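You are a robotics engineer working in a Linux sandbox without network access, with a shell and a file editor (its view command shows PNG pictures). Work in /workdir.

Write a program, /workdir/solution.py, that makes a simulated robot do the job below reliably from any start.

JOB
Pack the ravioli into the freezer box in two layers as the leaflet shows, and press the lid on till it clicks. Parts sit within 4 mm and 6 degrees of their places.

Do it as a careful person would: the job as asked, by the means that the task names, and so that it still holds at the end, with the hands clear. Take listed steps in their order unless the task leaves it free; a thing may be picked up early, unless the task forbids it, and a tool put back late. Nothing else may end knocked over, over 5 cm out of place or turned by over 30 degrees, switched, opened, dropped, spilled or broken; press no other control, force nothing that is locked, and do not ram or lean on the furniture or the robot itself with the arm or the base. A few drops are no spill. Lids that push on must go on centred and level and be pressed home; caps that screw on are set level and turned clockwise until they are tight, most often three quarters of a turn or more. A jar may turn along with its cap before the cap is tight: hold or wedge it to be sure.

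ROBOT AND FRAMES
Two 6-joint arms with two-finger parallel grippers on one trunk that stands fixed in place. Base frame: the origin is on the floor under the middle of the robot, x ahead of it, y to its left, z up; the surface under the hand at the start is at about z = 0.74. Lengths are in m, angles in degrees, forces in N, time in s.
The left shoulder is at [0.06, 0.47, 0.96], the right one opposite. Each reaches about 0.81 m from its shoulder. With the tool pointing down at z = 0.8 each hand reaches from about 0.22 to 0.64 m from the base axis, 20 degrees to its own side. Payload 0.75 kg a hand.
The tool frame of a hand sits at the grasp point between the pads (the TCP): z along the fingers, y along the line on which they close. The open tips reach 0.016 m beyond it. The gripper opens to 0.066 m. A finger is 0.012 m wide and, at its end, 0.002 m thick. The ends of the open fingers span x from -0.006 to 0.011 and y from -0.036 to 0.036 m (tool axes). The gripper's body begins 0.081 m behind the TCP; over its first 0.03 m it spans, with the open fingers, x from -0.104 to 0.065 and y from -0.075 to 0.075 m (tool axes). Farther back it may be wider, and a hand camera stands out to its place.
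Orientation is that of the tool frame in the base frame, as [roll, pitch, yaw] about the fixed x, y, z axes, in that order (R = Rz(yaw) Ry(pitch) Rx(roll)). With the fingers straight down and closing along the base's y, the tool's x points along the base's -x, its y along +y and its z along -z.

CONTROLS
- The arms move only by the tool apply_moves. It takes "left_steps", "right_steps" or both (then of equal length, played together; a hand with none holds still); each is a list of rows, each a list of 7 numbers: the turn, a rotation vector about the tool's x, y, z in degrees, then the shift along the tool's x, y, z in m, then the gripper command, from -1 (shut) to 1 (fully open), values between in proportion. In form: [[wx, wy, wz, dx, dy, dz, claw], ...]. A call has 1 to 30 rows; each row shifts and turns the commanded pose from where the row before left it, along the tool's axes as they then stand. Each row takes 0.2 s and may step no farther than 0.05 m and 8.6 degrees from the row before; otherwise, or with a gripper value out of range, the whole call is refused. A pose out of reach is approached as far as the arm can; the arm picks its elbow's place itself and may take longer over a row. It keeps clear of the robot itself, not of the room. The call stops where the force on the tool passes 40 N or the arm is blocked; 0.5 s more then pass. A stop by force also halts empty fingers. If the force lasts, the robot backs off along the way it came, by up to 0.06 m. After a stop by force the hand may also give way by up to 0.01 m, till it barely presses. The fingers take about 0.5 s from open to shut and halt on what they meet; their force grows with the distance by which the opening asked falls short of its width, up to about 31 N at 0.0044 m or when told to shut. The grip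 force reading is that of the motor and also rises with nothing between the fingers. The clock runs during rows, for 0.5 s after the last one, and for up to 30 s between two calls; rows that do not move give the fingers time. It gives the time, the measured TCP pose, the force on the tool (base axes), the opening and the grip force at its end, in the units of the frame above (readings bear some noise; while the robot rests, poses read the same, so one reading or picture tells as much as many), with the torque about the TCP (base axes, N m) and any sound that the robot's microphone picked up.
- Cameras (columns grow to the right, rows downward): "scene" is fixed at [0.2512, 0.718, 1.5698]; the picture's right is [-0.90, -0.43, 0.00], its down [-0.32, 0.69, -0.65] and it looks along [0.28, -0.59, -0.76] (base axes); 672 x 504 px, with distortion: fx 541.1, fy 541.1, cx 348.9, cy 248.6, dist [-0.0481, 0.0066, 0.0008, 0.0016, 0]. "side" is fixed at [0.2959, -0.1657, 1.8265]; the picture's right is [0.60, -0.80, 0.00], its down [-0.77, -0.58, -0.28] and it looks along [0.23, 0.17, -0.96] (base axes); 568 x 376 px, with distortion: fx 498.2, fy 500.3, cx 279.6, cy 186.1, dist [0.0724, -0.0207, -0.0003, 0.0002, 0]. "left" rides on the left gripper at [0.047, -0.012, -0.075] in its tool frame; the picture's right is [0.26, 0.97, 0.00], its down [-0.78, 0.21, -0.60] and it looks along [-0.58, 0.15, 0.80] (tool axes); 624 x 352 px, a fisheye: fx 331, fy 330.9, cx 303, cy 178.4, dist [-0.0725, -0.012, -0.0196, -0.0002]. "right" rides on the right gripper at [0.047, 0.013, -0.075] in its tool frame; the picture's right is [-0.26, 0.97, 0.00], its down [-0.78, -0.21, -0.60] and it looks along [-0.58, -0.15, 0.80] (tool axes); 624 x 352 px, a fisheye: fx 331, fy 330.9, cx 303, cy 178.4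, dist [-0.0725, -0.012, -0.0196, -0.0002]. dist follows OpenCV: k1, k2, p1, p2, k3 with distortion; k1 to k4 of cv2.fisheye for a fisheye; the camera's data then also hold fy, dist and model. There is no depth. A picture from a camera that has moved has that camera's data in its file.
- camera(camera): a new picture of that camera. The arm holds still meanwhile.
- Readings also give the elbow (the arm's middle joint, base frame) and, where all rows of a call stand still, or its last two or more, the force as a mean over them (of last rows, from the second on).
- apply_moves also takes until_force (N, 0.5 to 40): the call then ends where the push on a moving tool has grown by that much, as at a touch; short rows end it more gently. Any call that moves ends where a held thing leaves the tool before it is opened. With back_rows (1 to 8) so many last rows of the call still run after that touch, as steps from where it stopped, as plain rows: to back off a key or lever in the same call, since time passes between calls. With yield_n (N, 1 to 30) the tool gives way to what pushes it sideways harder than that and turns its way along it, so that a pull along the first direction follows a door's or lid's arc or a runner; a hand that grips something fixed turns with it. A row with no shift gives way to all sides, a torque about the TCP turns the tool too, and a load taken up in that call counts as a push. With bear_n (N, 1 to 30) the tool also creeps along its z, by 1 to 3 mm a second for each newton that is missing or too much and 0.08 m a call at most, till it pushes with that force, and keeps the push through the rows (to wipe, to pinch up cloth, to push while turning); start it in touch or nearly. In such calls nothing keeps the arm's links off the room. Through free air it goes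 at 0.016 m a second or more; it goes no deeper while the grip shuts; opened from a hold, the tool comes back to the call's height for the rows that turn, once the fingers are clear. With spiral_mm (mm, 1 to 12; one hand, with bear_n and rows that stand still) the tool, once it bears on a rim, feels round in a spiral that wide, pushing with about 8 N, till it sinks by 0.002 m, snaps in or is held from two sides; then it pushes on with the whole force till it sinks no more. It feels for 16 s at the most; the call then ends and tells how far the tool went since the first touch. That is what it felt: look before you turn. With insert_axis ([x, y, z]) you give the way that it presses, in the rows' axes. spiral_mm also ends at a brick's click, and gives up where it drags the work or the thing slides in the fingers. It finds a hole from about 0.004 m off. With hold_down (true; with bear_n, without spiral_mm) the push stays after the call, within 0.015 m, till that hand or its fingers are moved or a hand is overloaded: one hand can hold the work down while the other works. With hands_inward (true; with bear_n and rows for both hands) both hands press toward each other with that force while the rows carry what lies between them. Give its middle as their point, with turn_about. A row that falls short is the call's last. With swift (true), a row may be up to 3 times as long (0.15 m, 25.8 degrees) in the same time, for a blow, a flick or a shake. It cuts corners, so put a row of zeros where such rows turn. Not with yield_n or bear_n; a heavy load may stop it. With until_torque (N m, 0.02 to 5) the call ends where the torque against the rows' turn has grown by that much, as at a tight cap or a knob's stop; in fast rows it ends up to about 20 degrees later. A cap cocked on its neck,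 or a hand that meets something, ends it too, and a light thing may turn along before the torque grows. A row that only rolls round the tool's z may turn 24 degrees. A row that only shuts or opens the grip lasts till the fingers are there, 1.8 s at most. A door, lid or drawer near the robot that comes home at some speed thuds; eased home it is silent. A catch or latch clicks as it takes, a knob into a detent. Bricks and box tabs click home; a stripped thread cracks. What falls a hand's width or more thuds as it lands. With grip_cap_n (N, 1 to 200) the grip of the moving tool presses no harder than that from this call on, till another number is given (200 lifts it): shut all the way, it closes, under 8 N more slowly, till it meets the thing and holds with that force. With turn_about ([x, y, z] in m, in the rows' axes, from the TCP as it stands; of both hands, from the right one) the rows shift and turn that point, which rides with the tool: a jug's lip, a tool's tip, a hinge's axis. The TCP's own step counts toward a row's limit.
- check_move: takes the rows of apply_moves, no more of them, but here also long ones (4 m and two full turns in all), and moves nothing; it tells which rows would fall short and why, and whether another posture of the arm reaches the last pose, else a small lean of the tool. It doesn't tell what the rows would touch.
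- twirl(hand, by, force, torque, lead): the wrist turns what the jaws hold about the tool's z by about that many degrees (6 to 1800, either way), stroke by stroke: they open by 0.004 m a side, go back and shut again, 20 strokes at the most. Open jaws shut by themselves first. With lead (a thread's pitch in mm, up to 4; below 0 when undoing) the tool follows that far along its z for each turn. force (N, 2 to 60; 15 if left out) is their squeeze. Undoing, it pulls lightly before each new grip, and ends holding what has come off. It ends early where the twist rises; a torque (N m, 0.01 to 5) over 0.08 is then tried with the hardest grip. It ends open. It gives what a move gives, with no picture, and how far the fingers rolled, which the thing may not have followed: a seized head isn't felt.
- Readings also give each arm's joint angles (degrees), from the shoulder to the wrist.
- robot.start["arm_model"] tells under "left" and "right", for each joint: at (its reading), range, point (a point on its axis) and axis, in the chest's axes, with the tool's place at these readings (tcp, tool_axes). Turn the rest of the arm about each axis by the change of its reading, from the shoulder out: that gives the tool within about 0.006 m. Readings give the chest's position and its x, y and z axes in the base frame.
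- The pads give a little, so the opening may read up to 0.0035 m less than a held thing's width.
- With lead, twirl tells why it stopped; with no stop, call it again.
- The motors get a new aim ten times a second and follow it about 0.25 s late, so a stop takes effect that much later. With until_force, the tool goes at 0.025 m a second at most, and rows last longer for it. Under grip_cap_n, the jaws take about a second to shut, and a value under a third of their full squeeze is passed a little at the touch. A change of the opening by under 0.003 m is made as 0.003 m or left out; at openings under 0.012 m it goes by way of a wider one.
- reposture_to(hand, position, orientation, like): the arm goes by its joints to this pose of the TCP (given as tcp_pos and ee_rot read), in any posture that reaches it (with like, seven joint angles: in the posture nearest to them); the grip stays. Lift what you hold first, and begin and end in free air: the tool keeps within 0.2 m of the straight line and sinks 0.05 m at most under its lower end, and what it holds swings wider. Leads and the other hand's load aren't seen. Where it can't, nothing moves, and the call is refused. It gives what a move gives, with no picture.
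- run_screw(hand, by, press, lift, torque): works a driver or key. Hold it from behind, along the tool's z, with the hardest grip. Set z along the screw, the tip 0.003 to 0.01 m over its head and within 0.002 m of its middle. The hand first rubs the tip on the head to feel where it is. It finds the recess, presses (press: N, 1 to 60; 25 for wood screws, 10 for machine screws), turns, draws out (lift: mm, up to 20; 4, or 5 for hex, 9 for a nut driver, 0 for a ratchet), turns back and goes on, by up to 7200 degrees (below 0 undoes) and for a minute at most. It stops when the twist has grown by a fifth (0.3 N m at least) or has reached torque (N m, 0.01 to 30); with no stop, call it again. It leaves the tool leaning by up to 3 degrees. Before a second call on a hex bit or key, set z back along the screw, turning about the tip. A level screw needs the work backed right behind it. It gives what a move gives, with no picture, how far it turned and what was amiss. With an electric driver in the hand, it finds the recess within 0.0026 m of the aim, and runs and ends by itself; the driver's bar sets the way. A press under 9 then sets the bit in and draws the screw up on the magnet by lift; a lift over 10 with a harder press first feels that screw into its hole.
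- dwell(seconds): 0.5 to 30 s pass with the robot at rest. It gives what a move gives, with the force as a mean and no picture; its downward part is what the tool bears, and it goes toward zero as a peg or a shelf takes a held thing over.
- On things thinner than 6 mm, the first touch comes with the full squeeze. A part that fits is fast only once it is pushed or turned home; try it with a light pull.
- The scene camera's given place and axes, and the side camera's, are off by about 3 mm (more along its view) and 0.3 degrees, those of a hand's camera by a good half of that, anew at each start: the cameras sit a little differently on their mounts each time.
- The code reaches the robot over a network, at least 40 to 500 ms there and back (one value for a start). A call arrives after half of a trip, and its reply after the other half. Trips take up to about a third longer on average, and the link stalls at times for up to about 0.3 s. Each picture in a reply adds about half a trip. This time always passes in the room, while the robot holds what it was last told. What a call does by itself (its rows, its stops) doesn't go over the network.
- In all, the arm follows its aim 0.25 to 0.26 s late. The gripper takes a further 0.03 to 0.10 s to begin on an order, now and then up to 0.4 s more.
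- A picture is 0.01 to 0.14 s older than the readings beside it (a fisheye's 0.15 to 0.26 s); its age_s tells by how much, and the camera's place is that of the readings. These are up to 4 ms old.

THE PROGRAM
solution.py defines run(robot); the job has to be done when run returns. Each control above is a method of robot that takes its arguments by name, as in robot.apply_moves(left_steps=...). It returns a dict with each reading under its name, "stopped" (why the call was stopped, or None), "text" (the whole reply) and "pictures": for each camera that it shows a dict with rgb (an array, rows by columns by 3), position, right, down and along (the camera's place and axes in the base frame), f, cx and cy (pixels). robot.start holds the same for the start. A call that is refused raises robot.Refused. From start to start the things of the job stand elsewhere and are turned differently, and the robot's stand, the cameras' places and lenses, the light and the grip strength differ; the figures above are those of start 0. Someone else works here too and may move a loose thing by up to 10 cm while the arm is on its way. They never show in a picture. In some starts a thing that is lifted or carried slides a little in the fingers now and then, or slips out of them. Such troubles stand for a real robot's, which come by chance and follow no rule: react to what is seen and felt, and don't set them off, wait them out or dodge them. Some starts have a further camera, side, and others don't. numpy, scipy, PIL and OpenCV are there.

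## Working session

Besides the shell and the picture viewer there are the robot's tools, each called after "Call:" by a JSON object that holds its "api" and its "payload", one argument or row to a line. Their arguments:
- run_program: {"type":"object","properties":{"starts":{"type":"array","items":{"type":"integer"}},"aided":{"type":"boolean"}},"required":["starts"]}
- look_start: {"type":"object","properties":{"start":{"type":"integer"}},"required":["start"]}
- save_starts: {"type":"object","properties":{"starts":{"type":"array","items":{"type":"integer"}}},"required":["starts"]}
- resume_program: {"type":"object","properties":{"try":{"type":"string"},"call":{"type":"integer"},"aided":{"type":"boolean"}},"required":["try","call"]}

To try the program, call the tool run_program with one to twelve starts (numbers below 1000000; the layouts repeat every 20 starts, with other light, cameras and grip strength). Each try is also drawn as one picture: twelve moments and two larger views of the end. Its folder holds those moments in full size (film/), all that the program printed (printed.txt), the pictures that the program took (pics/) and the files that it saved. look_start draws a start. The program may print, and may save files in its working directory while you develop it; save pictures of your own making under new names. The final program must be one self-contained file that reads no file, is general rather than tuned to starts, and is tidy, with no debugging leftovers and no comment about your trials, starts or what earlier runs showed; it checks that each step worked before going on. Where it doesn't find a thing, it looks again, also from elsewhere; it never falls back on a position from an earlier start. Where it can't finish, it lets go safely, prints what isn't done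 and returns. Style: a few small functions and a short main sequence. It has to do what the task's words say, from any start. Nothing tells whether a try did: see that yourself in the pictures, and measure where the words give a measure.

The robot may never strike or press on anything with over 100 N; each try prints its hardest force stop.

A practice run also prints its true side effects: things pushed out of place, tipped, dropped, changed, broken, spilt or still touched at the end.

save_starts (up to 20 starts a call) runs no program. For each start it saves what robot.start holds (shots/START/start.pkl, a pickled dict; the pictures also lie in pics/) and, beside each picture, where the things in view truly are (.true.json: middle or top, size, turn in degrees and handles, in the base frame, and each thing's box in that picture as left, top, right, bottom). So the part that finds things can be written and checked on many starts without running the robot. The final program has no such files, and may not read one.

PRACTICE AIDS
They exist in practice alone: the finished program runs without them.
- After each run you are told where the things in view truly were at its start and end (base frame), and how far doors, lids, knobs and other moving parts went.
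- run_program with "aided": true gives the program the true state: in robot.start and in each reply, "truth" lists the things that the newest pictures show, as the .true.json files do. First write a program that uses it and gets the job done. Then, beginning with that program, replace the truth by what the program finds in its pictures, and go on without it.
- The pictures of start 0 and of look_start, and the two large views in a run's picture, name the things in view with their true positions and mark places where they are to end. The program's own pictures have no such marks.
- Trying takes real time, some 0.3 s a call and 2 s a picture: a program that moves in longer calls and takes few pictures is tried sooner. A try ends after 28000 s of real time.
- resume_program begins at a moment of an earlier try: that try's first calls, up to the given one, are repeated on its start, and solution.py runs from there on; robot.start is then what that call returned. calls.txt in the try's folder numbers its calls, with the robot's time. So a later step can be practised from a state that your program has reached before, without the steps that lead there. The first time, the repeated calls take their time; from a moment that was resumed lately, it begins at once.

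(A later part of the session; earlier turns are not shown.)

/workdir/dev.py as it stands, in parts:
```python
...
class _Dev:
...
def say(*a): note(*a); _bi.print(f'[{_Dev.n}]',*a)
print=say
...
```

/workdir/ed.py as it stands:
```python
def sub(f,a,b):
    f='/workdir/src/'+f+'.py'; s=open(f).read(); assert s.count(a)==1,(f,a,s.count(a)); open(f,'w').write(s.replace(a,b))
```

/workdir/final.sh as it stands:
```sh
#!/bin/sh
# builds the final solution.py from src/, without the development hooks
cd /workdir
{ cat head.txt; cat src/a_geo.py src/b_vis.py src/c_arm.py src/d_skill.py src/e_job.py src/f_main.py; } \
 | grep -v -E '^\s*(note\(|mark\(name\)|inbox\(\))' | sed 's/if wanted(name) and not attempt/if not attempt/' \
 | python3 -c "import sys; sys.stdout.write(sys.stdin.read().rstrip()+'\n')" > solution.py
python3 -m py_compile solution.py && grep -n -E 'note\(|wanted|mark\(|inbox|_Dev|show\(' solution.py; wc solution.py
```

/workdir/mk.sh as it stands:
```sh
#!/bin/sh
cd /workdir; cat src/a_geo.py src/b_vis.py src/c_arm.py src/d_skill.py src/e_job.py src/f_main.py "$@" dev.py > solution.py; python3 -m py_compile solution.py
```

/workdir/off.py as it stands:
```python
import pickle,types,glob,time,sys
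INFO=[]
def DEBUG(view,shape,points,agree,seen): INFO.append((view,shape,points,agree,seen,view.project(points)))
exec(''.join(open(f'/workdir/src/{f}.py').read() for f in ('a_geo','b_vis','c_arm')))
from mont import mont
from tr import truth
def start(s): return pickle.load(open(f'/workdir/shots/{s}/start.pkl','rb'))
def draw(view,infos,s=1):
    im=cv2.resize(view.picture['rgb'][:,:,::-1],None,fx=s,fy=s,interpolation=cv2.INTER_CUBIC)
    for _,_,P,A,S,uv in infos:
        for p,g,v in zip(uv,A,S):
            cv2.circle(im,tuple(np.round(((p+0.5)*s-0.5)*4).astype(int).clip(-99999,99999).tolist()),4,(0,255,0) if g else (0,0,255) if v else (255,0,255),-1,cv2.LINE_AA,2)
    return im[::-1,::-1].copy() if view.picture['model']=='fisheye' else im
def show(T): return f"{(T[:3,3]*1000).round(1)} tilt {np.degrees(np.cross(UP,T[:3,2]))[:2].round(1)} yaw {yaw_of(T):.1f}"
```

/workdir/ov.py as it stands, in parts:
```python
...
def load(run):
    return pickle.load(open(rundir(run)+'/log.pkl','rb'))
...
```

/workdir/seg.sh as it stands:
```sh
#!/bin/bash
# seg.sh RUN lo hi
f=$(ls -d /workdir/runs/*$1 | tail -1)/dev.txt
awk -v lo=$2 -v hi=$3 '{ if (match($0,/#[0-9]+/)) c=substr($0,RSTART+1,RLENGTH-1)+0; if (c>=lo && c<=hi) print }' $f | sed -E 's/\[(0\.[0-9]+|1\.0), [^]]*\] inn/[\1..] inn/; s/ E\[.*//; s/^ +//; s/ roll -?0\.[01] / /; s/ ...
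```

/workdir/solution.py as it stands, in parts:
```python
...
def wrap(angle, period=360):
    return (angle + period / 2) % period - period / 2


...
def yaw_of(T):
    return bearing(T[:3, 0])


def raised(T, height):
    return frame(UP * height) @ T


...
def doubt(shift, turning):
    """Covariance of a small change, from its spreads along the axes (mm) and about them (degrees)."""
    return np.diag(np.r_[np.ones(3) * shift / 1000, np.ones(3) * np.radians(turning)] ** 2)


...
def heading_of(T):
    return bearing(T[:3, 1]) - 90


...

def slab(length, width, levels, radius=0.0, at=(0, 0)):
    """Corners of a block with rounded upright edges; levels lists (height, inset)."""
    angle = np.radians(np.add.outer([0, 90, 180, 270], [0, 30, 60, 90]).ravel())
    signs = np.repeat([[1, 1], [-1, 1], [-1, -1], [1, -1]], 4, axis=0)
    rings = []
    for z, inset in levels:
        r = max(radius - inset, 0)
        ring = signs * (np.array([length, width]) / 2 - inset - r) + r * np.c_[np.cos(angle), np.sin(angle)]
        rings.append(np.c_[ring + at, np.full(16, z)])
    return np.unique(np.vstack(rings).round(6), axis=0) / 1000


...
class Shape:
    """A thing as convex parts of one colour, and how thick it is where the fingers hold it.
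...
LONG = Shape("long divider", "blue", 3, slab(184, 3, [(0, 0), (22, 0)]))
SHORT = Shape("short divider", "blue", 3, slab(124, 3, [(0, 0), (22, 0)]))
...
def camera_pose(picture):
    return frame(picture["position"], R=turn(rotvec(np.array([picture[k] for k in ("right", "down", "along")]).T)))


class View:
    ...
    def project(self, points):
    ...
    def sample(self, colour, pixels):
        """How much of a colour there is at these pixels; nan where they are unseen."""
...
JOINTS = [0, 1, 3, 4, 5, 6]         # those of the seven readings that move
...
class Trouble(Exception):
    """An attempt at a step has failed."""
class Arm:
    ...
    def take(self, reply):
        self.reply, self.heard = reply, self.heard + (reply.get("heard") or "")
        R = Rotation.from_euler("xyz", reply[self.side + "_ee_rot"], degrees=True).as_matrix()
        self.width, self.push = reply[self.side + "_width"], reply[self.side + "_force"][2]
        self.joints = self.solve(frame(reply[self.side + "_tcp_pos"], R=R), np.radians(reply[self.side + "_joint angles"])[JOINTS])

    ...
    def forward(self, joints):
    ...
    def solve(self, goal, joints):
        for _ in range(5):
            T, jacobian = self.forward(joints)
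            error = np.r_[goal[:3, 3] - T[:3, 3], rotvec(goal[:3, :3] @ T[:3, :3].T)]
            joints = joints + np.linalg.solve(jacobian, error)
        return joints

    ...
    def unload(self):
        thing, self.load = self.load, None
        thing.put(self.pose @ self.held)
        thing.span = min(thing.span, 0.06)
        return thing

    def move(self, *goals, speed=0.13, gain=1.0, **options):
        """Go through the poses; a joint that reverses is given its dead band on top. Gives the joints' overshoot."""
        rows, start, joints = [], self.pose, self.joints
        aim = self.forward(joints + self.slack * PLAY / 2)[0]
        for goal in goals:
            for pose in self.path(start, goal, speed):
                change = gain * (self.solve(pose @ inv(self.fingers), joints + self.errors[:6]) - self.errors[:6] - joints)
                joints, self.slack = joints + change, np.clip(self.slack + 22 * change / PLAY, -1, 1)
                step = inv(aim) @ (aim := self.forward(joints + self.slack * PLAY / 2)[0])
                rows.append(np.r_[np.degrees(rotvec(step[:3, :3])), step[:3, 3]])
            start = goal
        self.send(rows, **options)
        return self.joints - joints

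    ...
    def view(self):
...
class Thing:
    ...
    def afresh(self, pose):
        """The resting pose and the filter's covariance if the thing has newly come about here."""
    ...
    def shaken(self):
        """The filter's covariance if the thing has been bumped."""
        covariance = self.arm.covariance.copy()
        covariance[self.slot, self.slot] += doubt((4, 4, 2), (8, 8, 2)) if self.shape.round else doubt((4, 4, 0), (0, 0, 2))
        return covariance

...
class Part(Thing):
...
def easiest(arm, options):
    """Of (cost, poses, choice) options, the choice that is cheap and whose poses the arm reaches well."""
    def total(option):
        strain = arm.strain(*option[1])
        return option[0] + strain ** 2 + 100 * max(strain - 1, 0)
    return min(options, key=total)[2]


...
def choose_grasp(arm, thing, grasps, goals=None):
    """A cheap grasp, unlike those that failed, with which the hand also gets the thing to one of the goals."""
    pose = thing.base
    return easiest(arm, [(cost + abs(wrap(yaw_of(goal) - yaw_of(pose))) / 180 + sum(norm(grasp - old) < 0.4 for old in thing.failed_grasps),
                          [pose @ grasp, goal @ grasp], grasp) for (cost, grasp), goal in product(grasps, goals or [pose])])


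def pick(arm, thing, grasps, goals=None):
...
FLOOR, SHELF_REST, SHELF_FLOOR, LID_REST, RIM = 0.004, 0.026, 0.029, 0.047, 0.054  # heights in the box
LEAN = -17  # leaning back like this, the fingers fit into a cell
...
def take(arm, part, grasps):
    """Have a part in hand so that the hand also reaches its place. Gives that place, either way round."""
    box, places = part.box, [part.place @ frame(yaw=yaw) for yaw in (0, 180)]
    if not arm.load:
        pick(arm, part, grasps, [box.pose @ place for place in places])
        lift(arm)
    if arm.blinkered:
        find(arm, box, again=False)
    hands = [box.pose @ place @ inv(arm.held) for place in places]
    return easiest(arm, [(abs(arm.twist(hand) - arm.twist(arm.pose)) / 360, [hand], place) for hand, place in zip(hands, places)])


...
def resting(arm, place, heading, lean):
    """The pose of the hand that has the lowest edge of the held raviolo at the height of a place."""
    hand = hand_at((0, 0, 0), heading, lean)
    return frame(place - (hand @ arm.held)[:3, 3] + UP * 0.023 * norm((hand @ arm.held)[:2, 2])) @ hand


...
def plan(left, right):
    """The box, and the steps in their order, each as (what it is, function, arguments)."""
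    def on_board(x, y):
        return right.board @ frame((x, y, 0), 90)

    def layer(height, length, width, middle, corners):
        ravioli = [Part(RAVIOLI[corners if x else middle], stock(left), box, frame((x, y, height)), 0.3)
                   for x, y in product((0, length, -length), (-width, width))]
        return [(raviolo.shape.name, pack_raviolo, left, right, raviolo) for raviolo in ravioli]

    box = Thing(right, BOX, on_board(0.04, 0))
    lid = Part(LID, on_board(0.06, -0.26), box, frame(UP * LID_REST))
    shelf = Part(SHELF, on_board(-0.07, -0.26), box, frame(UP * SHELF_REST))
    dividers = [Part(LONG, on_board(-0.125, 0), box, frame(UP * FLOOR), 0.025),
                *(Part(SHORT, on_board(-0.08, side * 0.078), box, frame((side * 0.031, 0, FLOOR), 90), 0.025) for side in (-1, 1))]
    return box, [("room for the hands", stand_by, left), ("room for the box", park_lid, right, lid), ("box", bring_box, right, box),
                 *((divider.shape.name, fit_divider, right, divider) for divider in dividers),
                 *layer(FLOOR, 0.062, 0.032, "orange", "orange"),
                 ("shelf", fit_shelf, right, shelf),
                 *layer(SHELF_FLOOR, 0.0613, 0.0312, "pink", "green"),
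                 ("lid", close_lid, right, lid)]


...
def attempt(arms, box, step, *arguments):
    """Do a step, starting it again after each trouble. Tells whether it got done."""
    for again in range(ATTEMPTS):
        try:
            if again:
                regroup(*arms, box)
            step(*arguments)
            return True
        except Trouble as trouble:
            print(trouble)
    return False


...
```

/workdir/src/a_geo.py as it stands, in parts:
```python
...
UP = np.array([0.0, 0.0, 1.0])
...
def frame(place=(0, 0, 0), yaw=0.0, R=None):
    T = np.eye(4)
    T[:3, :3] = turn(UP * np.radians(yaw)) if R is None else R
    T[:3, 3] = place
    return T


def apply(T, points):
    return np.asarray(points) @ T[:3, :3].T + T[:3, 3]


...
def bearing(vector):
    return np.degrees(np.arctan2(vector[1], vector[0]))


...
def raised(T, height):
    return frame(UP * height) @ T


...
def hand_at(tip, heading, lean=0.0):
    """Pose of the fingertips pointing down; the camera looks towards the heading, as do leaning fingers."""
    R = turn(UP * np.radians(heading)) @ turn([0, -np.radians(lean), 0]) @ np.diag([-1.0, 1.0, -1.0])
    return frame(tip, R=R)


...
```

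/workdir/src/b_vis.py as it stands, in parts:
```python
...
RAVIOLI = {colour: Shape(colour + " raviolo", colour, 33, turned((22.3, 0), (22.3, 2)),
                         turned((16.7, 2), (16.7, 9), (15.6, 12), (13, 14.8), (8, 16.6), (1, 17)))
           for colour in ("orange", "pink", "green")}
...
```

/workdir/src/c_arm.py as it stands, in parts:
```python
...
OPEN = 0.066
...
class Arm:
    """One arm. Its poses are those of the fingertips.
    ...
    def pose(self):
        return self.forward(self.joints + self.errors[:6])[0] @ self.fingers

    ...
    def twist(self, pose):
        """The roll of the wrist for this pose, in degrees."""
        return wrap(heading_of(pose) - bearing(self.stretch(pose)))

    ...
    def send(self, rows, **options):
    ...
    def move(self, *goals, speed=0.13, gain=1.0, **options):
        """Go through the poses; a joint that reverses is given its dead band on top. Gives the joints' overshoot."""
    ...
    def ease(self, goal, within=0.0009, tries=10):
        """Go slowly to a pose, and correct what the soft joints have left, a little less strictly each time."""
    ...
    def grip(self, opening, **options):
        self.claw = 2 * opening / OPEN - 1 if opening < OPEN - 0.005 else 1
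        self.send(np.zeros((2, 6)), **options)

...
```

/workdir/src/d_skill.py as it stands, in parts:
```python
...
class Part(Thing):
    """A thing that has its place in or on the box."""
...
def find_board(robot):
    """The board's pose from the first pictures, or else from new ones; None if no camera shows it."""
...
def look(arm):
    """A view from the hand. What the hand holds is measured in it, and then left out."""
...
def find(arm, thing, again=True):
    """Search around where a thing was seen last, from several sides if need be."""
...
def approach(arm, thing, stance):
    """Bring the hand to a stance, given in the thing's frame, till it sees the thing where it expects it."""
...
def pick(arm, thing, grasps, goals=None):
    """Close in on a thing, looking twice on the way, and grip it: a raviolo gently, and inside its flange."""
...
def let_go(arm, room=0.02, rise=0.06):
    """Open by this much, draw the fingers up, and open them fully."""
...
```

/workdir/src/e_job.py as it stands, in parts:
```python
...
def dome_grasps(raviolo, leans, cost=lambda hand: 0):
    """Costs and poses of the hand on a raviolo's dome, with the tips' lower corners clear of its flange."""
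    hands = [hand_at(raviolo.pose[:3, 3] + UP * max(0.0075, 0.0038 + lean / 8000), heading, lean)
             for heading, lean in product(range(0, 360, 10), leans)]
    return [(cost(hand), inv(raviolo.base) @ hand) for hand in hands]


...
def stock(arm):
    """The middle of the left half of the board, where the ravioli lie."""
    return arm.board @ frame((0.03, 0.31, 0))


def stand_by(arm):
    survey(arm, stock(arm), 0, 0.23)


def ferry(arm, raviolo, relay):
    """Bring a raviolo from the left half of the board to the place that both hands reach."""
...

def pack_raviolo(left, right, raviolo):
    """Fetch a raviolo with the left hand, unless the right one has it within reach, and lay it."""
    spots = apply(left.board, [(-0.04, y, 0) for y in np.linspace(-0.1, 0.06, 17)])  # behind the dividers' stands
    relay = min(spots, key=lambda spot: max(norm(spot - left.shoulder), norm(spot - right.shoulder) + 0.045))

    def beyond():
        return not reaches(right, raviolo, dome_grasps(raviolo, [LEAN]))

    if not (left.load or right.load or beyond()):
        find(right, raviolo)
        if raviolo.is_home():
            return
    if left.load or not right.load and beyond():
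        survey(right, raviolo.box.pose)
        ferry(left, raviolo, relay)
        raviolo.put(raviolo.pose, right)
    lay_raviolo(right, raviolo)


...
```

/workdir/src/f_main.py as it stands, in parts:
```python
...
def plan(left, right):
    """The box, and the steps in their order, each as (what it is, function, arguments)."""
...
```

```bash
cd /workdir && cat inj.py e3.py; cat t59.py | head -20; python3 - <<'EOF'
import cv2
a=cv2.imread('/workdir/shots/0/pics/000_scene.png') 
import glob; print(glob.glob('/workdir/shots/0/*'), glob.glob('/workdir/shots/0/pics/*'))
EOF
```

```text
# ======================= dev: injected drops
_J=dict(rng=None,left=None,thing=None,done=set(),n={})
_send0=Arm.send
def _sendj(s,rows,**o):
    if _J['rng'] is None: _J['rng']=np.random.default_rng(int(abs(s.robot.start['left_tcp_pos'][0])*1e4)+SEED)
    if s.load is None: 
        if _J['thing'] is not None and _J['thing'][0] is s: _J['thing']=None
        return _send0(s,rows,**o)
    if _J['thing'] is None or _J['thing'][1] is not s.load:
        _J['thing']=(s,s.load); name=s.load.shape.name.split()[-1]+s.side[0]; p,lo,hi=DROPS.get(name,(0,0,0))
        if name=='lidr' and s.load.pose[2,3]>0.747: p*=0.3; hi=0.4
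        _J['left']=_J['rng'].uniform(lo,hi) if _J['rng'].random()<p and id(s.load) not in _J['done'] else 1e9
    run_=np.cumsum([norm(r[3:6]) for r in rows])
    if run_[-1]>_J['left'] and not o:
        n=int(np.searchsorted(run_,_J['left']))+1; _J['left']=1e9; _J['done'].add(id(s.load))
        _send0(s,rows[:n]); say('   INJECT',s.load.shape.name,s.side,'at',(s.pose[:3,3]*1000).round(), 'in box frame',(apply(inv(getattr(s.load,'box',s.load).pose),s.pose[:3,3])*1000).round())
        s.take(s.robot.apply_moves(**{s.side+'_steps':[[0.,0.,0.,0.,0.,0.,min(1.,2*(s.width+0.012)/OPEN-1)]]*5}))
        return _send0(s,np.zeros((6,6)))
    _J['left']-=run_[-1]
    return _send0(s,rows,**o)
Arm.send=_sendj
def _count(name):
    _J['n'][name]=_J['n'].get(name,0)+1; return _J['n'][name]
SEED=2
DROPS={'dividerr':(0.6,0.02,0.5)}
def wanted(name): return 'room' in name or 'box' in name or 'divider' in name
ATTEMPTS=3
import glob,re,pickle,numpy as np
for d in sorted(glob.glob('runs/0*')):
    try: L=open(d+'/dev.txt').read().split('\n')
    except: continue
    for i,l in enumerate(L):
        if 'slipped out' in l:
            inj=any('INJECT' in x for x in L[max(i-4,0):i]); name=l.replace('the ','').replace(' slipped out of fingers','').strip()
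            g=[x for x in L[i:i+3] if 'grip#' in x]; s=[x for x in L[i:i+60] if 'spot#' in x and name in x and 'NOT' not in x and 'TRUE' in x]
            print(d[5:],'INJ' if inj else 'real',name,re.search(r'grip#(\d+ \w+).*at (\[.*?\])',g[0]).groups() if g else '',s[0].split('TRUE')[1][:32] if s else '?')
['/workdir/shots/0/start.pkl', '/workdir/shots/0/pics'] ['/workdir/shots/0/pics/000_scene.png', '/workdir/shots/0/pics/000_left.json', '/workdir/shots/0/pics/000_left.png', '/workdir/shots/0/pics/000_side.true.json', '/workdir/shots/0/pics/000_scene.json', '/workdir/shots/0/pics/000_scene.true.json', '/workdir/shots/0/pics/000_right.true.json', '/workdir/shots/0/pics/000_right.png', '/workdir/shots/0/pics/000_left.true.json', '/workdir/shots/0/pics/000_side.json', '/workdir/shots/0/pics/000_right.json', '/workdir/shots/0/pics/000_side.png']
```

```bash
cd /workdir && cat > t62.py <<'EOF'
"""things that jump while no hand is near (the other worker)"""
from ov import *
import re
for d in sorted(sum((glob.glob(f'runs/{r}*') for r in sys.argv[1:]),[])):
    try: L=load(d[5:]); lines=open(d+'/dev.txt').read().split('\n')
    except Exception: continue
    grips=[(int(m.group(1)),np.array(m.group(2).split(),float)/1000) for l in lines if (m:=re.search(r'grip#(\d+) \w+ 0.0000.*at \[(.*?)\]',l))]
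    marks=[(int(m.group(2)),m.group(1)) for l in lines if (m:=re.search(r'^== (.*) call (\d+)',l))]
    last={}; seen=set(); out=[]
    for e in L:
        if e['call'] in seen or not e['truth']: continue
        seen.add(e['call'])
        for t in e['truth']:
            n=t['name']
            if n not in('freezer box','box shelf','freezer box lid','long divider'): continue
            c=np.array(t['centre'])
            if n in last:
                k,p=last[n]; held=any(g<=e['call'] and g>=k-25 and norm(q[:2]-p[:2])<0.12 for g,q in grips)
                if norm(c-p)>0.015 and abs(c[2]-p[2])<0.014 and p[2]<0.785 and not held: out.append(f"{n} #{k}-{e['call']} d{((c-p)*1000).round()} during {([m for m in marks if m[0]>=e['call']]+[(0,'?')])[0][1]}")
            last[n]=(e['call'],c)
    if out: print(d[5:],out)
EOF
python3 t62.py 018 019 02[0-4] 027 029 | cut -c1-260; grep -h "not where it was" runs/0{18,19,24,27,28,29}*/printed.txt | sed 's/^\[[0-9]*\] //' | sort | uniq -c; ./seg.sh 029_start176 392 404 170
```

```text
019_start137 ['box shelf #377-379 d[ -8. -71.   0.] during shelf']
019_start140 ['freezer box #696-707 d[14.  7.  0.] during ?', 'long divider #696-707 d[14.  7.  0.] during ?']
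027_start145 ['freezer box #17-19 d[ 8. 64.  0.] during box']
027_start156 ['freezer box #17-19 d[24. 18.  0.] during box']
029_start174 ['freezer box #17-19 d[-40. -50.   0.] during box']
029_start198 ['freezer box #16-18 d[ 49. -49.   0.] during box']
      9 the box is not where it was
      1 the green raviolo is not where it was
      6 the long divider is not where it was
     30 the orange raviolo is not where it was
      2 the pink raviolo is not where it was
mv#392 r to [ 521.1 -362.8 822.6] hd -225.1 lean -17.0 off [-2.8 2.1 -1.8] r[1.1 0.4 0. ] F[0.7, 0.4, 2.2] st 0.00
spot#393 box [ 490.8 -302.5 752.5] y90.0 [0.64..] inn[ 0.4 -0.9 0.4] v0.4 TRUE [ 495 -312 779] y-91 t0
mv#394 r to [ 521.1 -363. 788.3] hd -225.0 lean -17.0 off [ 1.6 -2. 0.4] r[-0.1 -0.3 -0.3] F[0.5, 0.0, 1.3] st 0.00
mv#395 r to [ 521.1 -363. 768. ] hd -225.0 lean -17.0 off [ 0.8 -0.2 2. ] r[ 0.1 -0.3 -0.2] F[-1.1, -1.2, 6.7] st 0.00
mv#396 r to [ 521.1 -363. 768. ] hd -225.0 lean -17.0 off [1.3 0.4 1.7] r[ 0.2 -0.3 0.4] F[-0.3, 0.4, 6.6] st 0.00
mv#397 r to [ 521.1 -363. 768. ] hd -225.0 lean -17.0 off [1.7 0.4 1.7] r[-0. -0.2 0.7] F[-5.6, -2.5, 7.9] st 0.00
mv#398 r to [ 521.1 -363. 768. ] hd -225.0 lean -17.0 off [ 1.8 -0.1 1.3] r[-0.1 -0.3 -0.2] F[-1.4, -0.4, 9.2] st 0.00
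mv#399 r to [ 521.1 -363. 768. ] hd -225.0 lean -17.0 off [ 1.7 -0.1 1.3] r[-0.1 -0.3 -0.3] F[-0.2, 0.6, 9.2] st 0.00
mv#400 r to [ 521.1 -363. 768. ] hd -225.0 lean -17.0 off [ 1.4 -1. 1.1] r[ 0.2 -0.2 -0.5] F[2.0, -0.8, 13.0] st 0.00
something holds the right hand up
mv#401 r to [ 522.5 -364. 855. ] hd -225.5 lean -17.0 roll -0.3 off [-3.8 2.5 -5.6] r[-0.1 1. 0.7] F[0.1, 0.7, -3.9] st 0.00
mv#402 l to [361.8 347. 959. ] hd -22.2 lean -0.0 off [ 0.3 1. -2.9] r[0.4 0.3 0.2] F[-2.7, 2.1, -1.9] st 0.00
mv#403 r to [ 438.4 -322.9 872.6] hd 21.2 lean -0.0 off [ 1.2 -1.1 0.2] r[ 0.1 -0. -0.4] F[4.9, 2.0, -1.0] st 0.00
spot#404 box [ 491.2 -302.8 752.2] y89.9 [0.76..] inn[ 0.5 -0.3 0.3] v0.6 TRUE [ 495 -312 779] y-91 t0
```

```bash
cd /workdir && cp -r src old/src11 && python3 - <<'EOF'
from ed import sub
sub('e_job','''def pack_raviolo(left, right, raviolo):
    """Fetch a raviolo with the left hand, unless the right one has it within reach, and lay it."""
    spots = apply(left.board, [(-0.04, y, 0) for y in np.linspace(-0.1, 0.06, 17)])  # behind the dividers' stands
    relay = min(spots, key=lambda spot: max(norm(spot - left.shoulder), norm(spot - right.shoulder) + 0.045))

    def beyond():''','''def relay_place(left, right):
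    """A place on the board that both hands reach, as far behind the dividers' stands as they easily do."""
    def reach(spot):
        return max(norm(spot - left.shoulder), norm(spot - right.shoulder) + 0.045)

    lines = [apply(left.board, [(x, y, 0) for y in np.linspace(-0.1, 0.06, 17)]) for x in (-0.02, -0.03, -0.04)]
    spots = [min(line, key=reach) for line in lines]
    return next((spot for spot in spots if reach(spot) < 0.68), spots[-1])


def pack_raviolo(left, right, raviolo):
    """Fetch a raviolo with the left hand, unless the right one has it within reach, and lay it."""
    def beyond():''')
sub('e_job','ferry(left, raviolo, relay)\n        raviolo.put','ferry(left, raviolo, relay_place(left, right))\n        raviolo.put')
EOF
cat > e5.py <<'EOF'


def wanted(name): return True
def run(robot):
    board=find_board(robot); left,right=Arm(robot,"left",board),Arm(robot,"right",board); box,steps=plan(left,right)
    stand_by(left)
    r=Part(RAVIOLI['orange'],stock(left),box,frame(),0.3); find(left,r)
    pick(left,r,dome_grasps(r,[15],lambda h:abs(left.twist(h))/20))
    say([t for t in _Dev.truth if 'ravio' in t['name']][0])
    left.load=None
    left.grip(0,grip_cap_n=31); left.grip(0); say('width',left.width,left.reply['left_gripper_force'])
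    let_go(left); look(left); say(min([t for t in _Dev.truth if 'ravio' in t['name']],key=lambda t:norm(t['centre']-r.pose[:3,3])))
    g=Part(RAVIOLI['green'],stock(left),box,frame(),0.3); find(left,g)
    hand=hand_at(g.pose[:3,3]+UP*0.03,bearing(g.pose[:3,3]-left.shoulder),15); approach(left,g,inv(g.base)@raised(hand,0.04)); left.grip(0.002); left.ease(hand); 
    left.send(np.zeros((15,6)),bear_n=20); say(left.reply['text'][:400]); left.move(raised(left.pose,0.08)); left.grip(OPEN); look(left)
    say(min([t for t in _Dev.truth if 'ravio' in t['name']],key=lambda t:norm(t['centre']-g.pose[:3,3])))
EOF
./mk.sh e5.py && python3 - <<'EOF'
import numpy as np
from numpy.linalg import norm
L,R=np.array([.06,.47,.96]),np.array([.06,-.47,.96])
for b in [(.425,-.1),(.425,0),(.475,-.15),(.475,-.1),(.475,-.05),(.475,0),(.475,.05),(.516,.063),(.525,0)]:
    reach=lambda s:max(norm(s-L),norm(s-R)+.045)
    S=[min([np.array([b[0]+x,b[1]+y,.752]) for y in np.linspace(-.1,.06,17)],key=reach) for x in(-.02,-.03,-.04)]
    print(b,[round(float(reach(s)),3) for s in S])
EOF
```

```text
(0.425, -0.1) [0.65, 0.645, 0.64]
(0.425, 0) [0.642, 0.637, 0.632]
(0.475, -0.15) [0.716, 0.711, 0.705]
(0.475, -0.1) [0.678, 0.672, 0.666]
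(0.475, -0.05) [0.672, 0.666, 0.659]
(0.475, 0) [0.672, 0.666, 0.659]
(0.475, 0.05) [0.672, 0.666, 0.659]
(0.516, 0.063) [0.7, 0.694, 0.687]
(0.525, 0) [0.704, 0.698, 0.691]
```

Call:
{"api": "run_program", "payload": {
  "starts": [5],
  "aided": true
}}

```text
start 5: the program ran to its end; ended at 44 s after 33 calls; force stops 0; side effects: none; picture: runs/030_start5/film.png
truly, at the start (base frame, m): freezer box middle [0.459, -0.087, 0.779], turned 78.0 degrees; long divider middle [0.3, -0.05, 0.763], turned -90.0 degrees; short divider middle [0.345, 0.028, 0.763], turned -90.0 degrees; short divider middle [0.345, -0.128, 0.763], turned -90.0 degrees; box shelf middle [0.347, -0.31, 0.765], turned -88.0 degrees; orange raviolo middle [0.283, 0.308, 0.761], turned 160.0 degrees; orange raviolo middle [0.392, 0.311, 0.761], turned 13.0 degrees; orange raviolo middle [0.56, 0.423, 0.749], turned 121.0 degrees; orange raviolo middle [0.557, 0.093, 0.761], turned 72.0 degrees; orange raviolo middle [0.474, 0.274, 0.761], turned -66.0 degrees; orange raviolo middle [0.632, 0.221, 0.749], turned 7.0 degrees; green raviolo middle [0.315, 0.22, 0.761], turned -135.0 degrees; pink raviolo middle [0.396, 0.119, 0.761], turned -26.0 degrees; green raviolo middle [0.55, 0.198, 0.761], turned -51.0 degrees; green raviolo middle [0.285, 0.104, 0.761], turned -23.0 degrees; pink raviolo middle [0.462, 0.385, 0.761], turned 143.0 degrees
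truly, at the end (base frame, m): freezer box middle [0.459, -0.087, 0.779], turned 78.0 degrees; long divider middle [0.3, -0.05, 0.763], turned -90.0 degrees; short divider middle [0.345, 0.028, 0.763], turned -90.0 degrees; short divider middle [0.345, -0.128, 0.763], turned -90.0 degrees; box shelf middle [0.347, -0.31, 0.765], turned -88.0 degrees; orange raviolo middle [0.283, 0.308, 0.761], turned 160.0 degrees; orange raviolo middle [0.392, 0.311, 0.761], turned 13.0 degrees; orange raviolo middle [0.56, 0.423, 0.749], turned 121.0 degrees; orange raviolo middle [0.557, 0.093, 0.761], turned 72.0 degrees; orange raviolo middle [0.474, 0.275, 0.761], turned -66.0 degrees; orange raviolo middle [0.632, 0.221, 0.749], turned 7.0 degrees; green raviolo middle [0.315, 0.22, 0.761], turned -135.0 degrees; pink raviolo middle [0.396, 0.118, 0.761], turned -26.0 degrees; green raviolo middle [0.558, 0.194, 0.761], turned -51.0 degrees; green raviolo middle [0.285, 0.104, 0.761], turned -23.0 degrees; pink raviolo middle [0.462, 0.385, 0.761], turned 143.0 degrees
[13] {'name': 'orange raviolo', 'centre': [0.283, 0.308, 0.761], 'size': [0.046, 0.046, 0.017], 'yaw': 160.0, 'tilt': 0, 'foot_top_z': [0.752, 0.769]}
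[15] width 0.029 27.4
[19] {'name': 'orange raviolo', 'centre': [0.474, 0.275, 0.761], 'size': [0.046, 0.046, 0.017], 'yaw': -66.0, 'tilt': 0, 'foot_top_z': [0.752, 0.769]}
[29] clock: 40.3
left_tcp_pos: [0.5646, 0.1889, 0.7834]
left_ee_rot: [177.0, 15.5, 147.6]
left_force: [-8.7, 4.4, 18.8]
left_mean force: [-7.07, 3.78, 12.58]
left_moment: [0.11, 0.32, 0.03]
left_width: 0.0013
left_gripper_force: 0.1
left_joint angles: [29.9, 47.3, 0.0, 71.5, -3.3, 45.7, -0.1]
left_elbow: [0.2861, 0.3399, 1.1201]
right_tcp_pos: [0.3291, -0.1259, 1.0166]
right_ee_rot: [-179.0, -0.5, -179
[32] {'name': 'green raviolo', 'centre': [0.558, 0.194, 0.761], 'size': [0.046, 0.046, 0.017], 'yaw': -51.0, 'tilt': 0, 'foot_top_z': [0.752, 0.769]}
[33] END clock 43.3
```

```bash
cd /workdir && ls runs/030_start5/p0*.png; python3 - <<'EOF'
import cv2,glob
f=sorted(glob.glob('/workdir/runs/030_start5/p0*.png'))
pick=[x for x in f if int(x[-8:-4]) in (6,7,19,32,23,24)]
print(pick)
a=[cv2.imread(x) for x in (f[1],[x for x in f if '0019' in x][0],f[-1])]
cv2.imwrite('/workdir/v/a.png',cv2.hconcat([cv2.resize(i[0:260,170:450],None,fx=1.6,fy=1.6,interpolation=cv2.INTER_CUBIC) for i in a]))
EOF
```

```text
runs/030_start5/p0003.png
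runs/030_start5/p0005.png
runs/030_start5/p0008.png
runs/030_start5/p0019.png
runs/030_start5/p0021.png
runs/030_start5/p0023.png
runs/030_start5/p0032.png
runs/030_start5/p0033.png
['/workdir/runs/030_start5/p0019.png', '/workdir/runs/030_start5/p0023.png', '/workdir/runs/030_start5/p0032.png']
```

View /workdir/v/a.png

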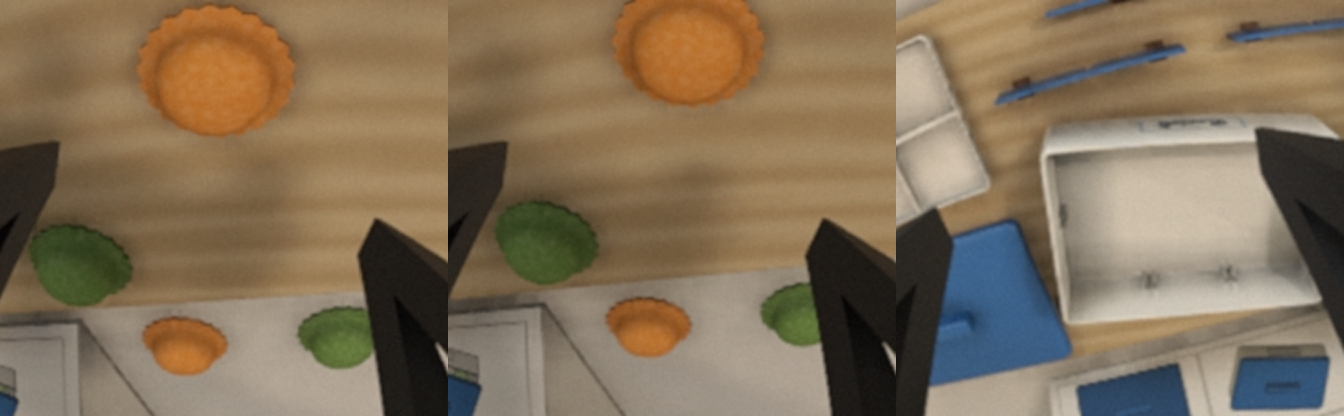

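```bash
cd /workdir && awk '{ if (length($0) > 120) print FILENAME":"FNR":"length($0)": "$0 }' src/*.py
```

```text
src/b_vis.py:39:121: LID = Shape("lid", "blue", 14, slab(199, 139, [(0, 0), (7, 0), (9, 1), (10, 3)], 7), slab(70, 14, [(10, 0), (25, 0)], 2))
src/b_vis.py:144:125:             layers[height] = cv2.pyrDown(view.sample(shape.colour, view.project(apply(around, grid[:, :, 0] + UP * height))))
src/c_arm.py:36:122:         self.mount, self.mount_errors = inv(self.forward(self.joints)[0]) @ camera_pose(robot.start["pictures"][side]), []
src/c_arm.py:42:131:         self.joints = self.solve(frame(reply[self.side + "_tcp_pos"], R=R), np.radians(reply[self.side + "_joint angles"])[JOINTS])
src/c_arm.py:118:123:             if self.load and (self.width < 0.4 * self.load.shape.hold or "left the tool" in (self.reply["stopped"] or "")):
src/c_arm.py:136:123:                 change = gain * (self.solve(pose @ inv(self.fingers), joints + self.errors[:6]) - self.errors[:6] - joints)
src/c_arm.py:185:123:     finger = np.array([*product((-3, 11), (-1, 3), [17]), *product((-48, 36), (-1, 85), [-64])]) / 1000 + (0, width / 2, 0)
src/d_skill.py:46:124:         covariance[self.slot, self.slot] += doubt((4, 4, 2), (8, 8, 2)) if self.shape.round else doubt((4, 4, 0), (0, 0, 2))
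src/d_skill.py:53:130:         for guess, covariance, handicap in chain([(self.pose, arm.covariance, unsure), (self.pose, self.shaken(), unsure + 0.06)],
src/d_skill.py:214:140:     return easiest(arm, [(cost + abs(wrap(yaw_of(goal) - yaw_of(pose))) / 180 + sum(norm(grasp - old) < 0.4 for old in thing.failed_grasps),
src/d_skill.py:215:124:                           [pose @ grasp, goal @ grasp], grasp) for (cost, grasp), goal in product(grasps, goals or [pose])])
src/e_job.py:26:125:     goal = easiest(arm, [(abs(wrap(yaw_of(goal) - yaw_of(box.pose))) / 180, [goal @ inv(arm.held)], goal) for goal in goals])
src/e_job.py:42:130:     return easiest(arm, [(abs(arm.twist(hand) - arm.twist(arm.pose)) / 360, [hand], place) for hand, place in zip(hands, places)])
src/e_job.py:86:124:     slot, slants = take(arm, divider, grasps), [frame(yaw=side * (18 if divider.shape is LONG else 24)) for side in (1, -1)]
src/e_job.py:140:127:     hands = [resting(arm, relay + UP * 0.002, outward + swing, lean) for swing, lean in product((-15, 0, 15), range(0, 46, 3))]
src/e_job.py:152:130:     return easiest(arm, [(abs(swing) / 18, [box.pose @ hand_at(cell, inward + swing, LEAN)], inward + swing) for swing in swings])
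src/e_job.py:173:122:         grasps = dome_grasps(raviolo, [LEAN], lambda hand: abs(wrap(heading_of(hand) - heading - yaw_of(box.pose))) / 360)
src/f_main.py:20:131:                 *(Part(SHORT, on_board(-0.08, side * 0.078), box, frame((side * 0.031, 0, FLOOR), 90), 0.025) for side in (-1, 1))]
src/f_main.py:21:132:     return box, [("room for the hands", stand_by, left), ("room for the box", park_lid, right, lid), ("box", bring_box, right, box),
```

```bash
cd /workdir && python3 - <<'EOF'
from ed import sub
sub('b_vis','''LID = Shape("lid", "blue", 14, slab(199, 139, [(0, 0), (7, 0), (9, 1), (10, 3)], 7), slab(70, 14, [(10, 0), (25, 0)], 2))''',
'''LID = Shape("lid", "blue", 14, slab(199, 139, [(0, 0), (7, 0), (9, 1), (10, 3)], 7),
            slab(70, 14, [(10, 0), (25, 0)], 2))''')
sub('b_vis','''def slab(length, width, levels, radius=0.0, at=(0, 0)):''','''def slab(length, width, levels, radius=0.0):''')
sub('b_vis','np.c_[ring + at, np.full(16, z)]','np.c_[ring, np.full(16, z)]')
sub('b_vis','''            layers[height] = cv2.pyrDown(view.sample(shape.colour, view.project(apply(around, grid[:, :, 0] + UP * height))))
''','''            pixels = view.project(apply(around, grid[:, :, 0] + UP * height))
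            layers[height] = cv2.pyrDown(view.sample(shape.colour, pixels))
''')
sub('c_arm','''        self.mount, self.mount_errors = inv(self.forward(self.joints)[0]) @ camera_pose(robot.start["pictures"][side]), []
''','''        self.mount = inv(self.forward(self.joints)[0]) @ camera_pose(robot.start["pictures"][side])
        self.mount_errors = []
''')
sub('c_arm','''        self.joints = self.solve(frame(reply[self.side + "_tcp_pos"], R=R), np.radians(reply[self.side + "_joint angles"])[JOINTS])
''','''        rough = np.radians(reply[self.side + "_joint angles"])[JOINTS]
        self.joints = self.solve(frame(reply[self.side + "_tcp_pos"], R=R), rough)
''')
sub('c_arm','''            if self.load and (self.width < 0.4 * self.load.shape.hold or "left the tool" in (self.reply["stopped"] or "")):
                self.load.dropped = True
                raise Trouble(f"the {self.unload().shape.name} slipped out of the fingers")
            if self.reply["stopped"] and not options:''','''            stopped = self.reply["stopped"] or ""
            if self.load and (self.width < 0.4 * self.load.shape.hold or "left the tool" in stopped):
                self.load.dropped = True
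                raise Trouble(f"the {self.unload().shape.name} slipped out of the fingers")
            if stopped and not options:''')
sub('c_arm','''        rows, start, joints = [], self.pose, self.joints
''','''        rows, start, joints, offsets = [], self.pose, self.joints, self.errors[:6]
''')
sub('c_arm','gain * (self.solve(pose @ inv(self.fingers), joints + self.errors[:6]) - self.errors[:6] - joints)','gain * (self.solve(pose @ inv(self.fingers), joints + offsets) - offsets - joints)')
sub('c_arm','''    finger = np.array([*product((-3, 11), (-1, 3), [17]), *product((-48, 36), (-1, 85), [-64])]) / 1000 + (0, width / 2, 0)
''','''    tip, root = product((-3, 11), (-1, 3), [17]), product((-48, 36), (-1, 85), [-64])
    finger = np.array([*tip, *root]) / 1000 + (0, width / 2, 0)
''')
sub('d_skill','''        covariance = self.arm.covariance.copy()
        covariance[self.slot, self.slot] += doubt((4, 4, 2), (8, 8, 2)) if self.shape.round else doubt((4, 4, 0), (0, 0, 2))
''','''        covariance, tippy = self.arm.covariance.copy(), self.shape.round
        covariance[self.slot, self.slot] += doubt((4, 4, 2), (8, 8, 2)) if tippy else doubt((4, 4, 0), (0, 0, 2))
''')
sub('d_skill','''        for guess, covariance, handicap in chain([(self.pose, arm.covariance, unsure), (self.pose, self.shaken(), unsure + 0.06)],
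                                                 ((*self.afresh(other), 0.15) for other in islice(others, 8))):
''','''        in_place = [(self.pose, arm.covariance, unsure), (self.pose, self.shaken(), unsure + 0.06)]
        elsewhere = ((*self.afresh(other), 0.15) for other in islice(others, 8))
        for guess, covariance, handicap in chain(in_place, elsewhere):
''')
sub('d_skill','''    pose = thing.base
    return easiest(arm, [(cost + abs(wrap(yaw_of(goal) - yaw_of(pose))) / 180 + sum(norm(grasp - old) < 0.4 for old in thing.failed_grasps),
                          [pose @ grasp, goal @ grasp], grasp) for (cost, grasp), goal in product(grasps, goals or [pose])])
''','''    pose = thing.base
    grasps = [(cost + sum(norm(grasp - old) < 0.4 for old in thing.failed_grasps), grasp) for cost, grasp in grasps]
    return easiest(arm, [(cost + half_turns(pose, goal), [pose @ grasp, goal @ grasp], grasp)
                         for (cost, grasp), goal in product(grasps, goals or [pose])])
''')
sub('a_geo','''def raised(T, height):''','''def half_turns(T, other):
    return abs(wrap(yaw_of(T) - yaw_of(other))) / 180


def raised(T, height):''')
sub('e_job','''easiest(arm, [(abs(wrap(yaw_of(goal) - yaw_of(box.pose))) / 180, [goal @ inv(arm.held)], goal) for goal in goals])''','''easiest(arm, [(half_turns(box.pose, goal), [goal @ inv(arm.held)], goal) for goal in goals])''')
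sub('e_job','''    hands = [box.pose @ place @ inv(arm.held) for place in places]
    return easiest(arm, [(abs(arm.twist(hand) - arm.twist(arm.pose)) / 360, [hand], place) for hand, place in zip(hands, places)])
''','''    hands, now = [box.pose @ place @ inv(arm.held) for place in places], arm.twist(arm.pose)
    return easiest(arm, [(abs(arm.twist(hand) - now) / 360, [hand], place) for hand, place in zip(hands, places)])
''')
sub('e_job','''    slot, slants = take(arm, divider, grasps), [frame(yaw=side * (18 if divider.shape is LONG else 24)) for side in (1, -1)]
''','''    slot = take(arm, divider, grasps)
    slants = [frame(yaw=side * (18 if divider.shape is LONG else 24)) for side in (1, -1)]
''')
sub('e_job','''    hands = [resting(arm, relay + UP * 0.002, outward + swing, lean) for swing, lean in product((-15, 0, 15), range(0, 46, 3))]
''','''    hands = [resting(arm, relay + UP * 0.002, outward + swing, lean)
             for swing, lean in product((-15, 0, 15), range(0, 46, 3))]
''')
sub('e_job','''    return easiest(arm, [(abs(swing) / 18, [box.pose @ hand_at(cell, inward + swing, LEAN)], inward + swing) for swing in swings])
''','''    return inward + easiest(arm, [(abs(swing) / 18, [box.pose @ hand_at(cell, inward + swing, LEAN)], swing)
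                                  for swing in swings])
''')
sub('e_job','''        grasps = dome_grasps(raviolo, [LEAN], lambda hand: abs(wrap(heading_of(hand) - heading - yaw_of(box.pose))) / 360)
''','''        grasps = dome_grasps(raviolo, [LEAN], lambda hand: half_turns(hand, box.pose @ hand_at(cell, heading)) / 2)
''')
sub('f_main','''    dividers = [Part(LONG, on_board(-0.125, 0), box, frame(UP * FLOOR), 0.025),
                *(Part(SHORT, on_board(-0.08, side * 0.078), box, frame((side * 0.031, 0, FLOOR), 90), 0.025) for side in (-1, 1))]
    return box, [("room for the hands", stand_by, left), ("room for the box", park_lid, right, lid), ("box", bring_box, right, box),
''','''    dividers = [Part(LONG, on_board(-0.125, 0), box, frame(UP * FLOOR), 0.025),
                *(Part(SHORT, on_board(-0.08, side * 0.078), box, frame((side * 0.031, 0, FLOOR), 90), 0.025)
                  for side in (-1, 1))]
    return box, [("room for the hands", stand_by, left),
                 ("room for the box", park_lid, right, lid),
                 ("box", bring_box, right, box),
''')
sub('f_main','''    """The box, and the steps in their order, each as (what it is, function, arguments)."""''',
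'''    """The box, and the steps in their order, each as (what it is, function, arguments).

    The places on the board only tell where the search for each thing begins.
    """''')
sub('f_main','except Trouble as trouble:\n            print(trouble)','except (Trouble, np.linalg.LinAlgError) as trouble:\n            print(trouble)')
EOF
./final.sh; awk '{ if (length($0) > 120) print FNR":"length($0) }' solution.py; grep -n "at=\|, at)" solution.py; python3 - <<'EOF'
import ast,builtins
src=open('/workdir/solution.py').read(); t=ast.parse(src)
names=[n.id for n in ast.walk(t) if isinstance(n,ast.Name) and isinstance(n.ctx,ast.Load)]; attrs=[n.attr for n in ast.walk(t) if isinstance(n,ast.Attribute) and isinstance(n.ctx,ast.Load)]
defs={n.name for n in ast.walk(t) if isinstance(n,(ast.FunctionDef,ast.ClassDef))}; st={n.id for n in ast.walk(t) if isinstance(n,ast.Name) and isinstance(n.ctx,ast.Store)}|{a.arg for n in ast.walk(t) if isinstance(n,ast.arguments) for a in n.args+n.kwonlyargs+[x for x in(n.vararg,n.kwarg) if x]}|{(a.asname or a.name) for n in ast.walk(t) if isinstance(n,(ast.Import,ast.ImportFrom)) for a in n.names}|{n.name for n in ast.walk(t) if isinstance(n,ast.ExceptHandler)}
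print('undefined',{n for n in names if n not in defs|st and not hasattr(builtins,n)}); print('unused',{d for d in defs|st if d and d not in names and d not in attrs})
import importlib.util,numpy as np
s=importlib.util.spec_from_file_location('s','/workdir/solution.py'); m=importlib.util.module_from_spec(s); s.loader.exec_module(m)
for h,l,y,hd in [(30,-17,91,-135),(250,-17,-89,45),(0,-17,90,90)]:
    hand=m.hand_at((0,0,0),h,l); B=m.frame(yaw=y); print(abs(m.wrap(m.heading_of(hand)-hd-y))/360, m.half_turns(hand,B@m.hand_at((0,0,0),hd))/2)
EOF
```

```text
 1145  6821 53683 solution.py
undefined set()
unused {'_'}
0.20555555555555555 0.20555555555555555
0.18333333333333332 0.18333333333333326
0.5 0.5
```

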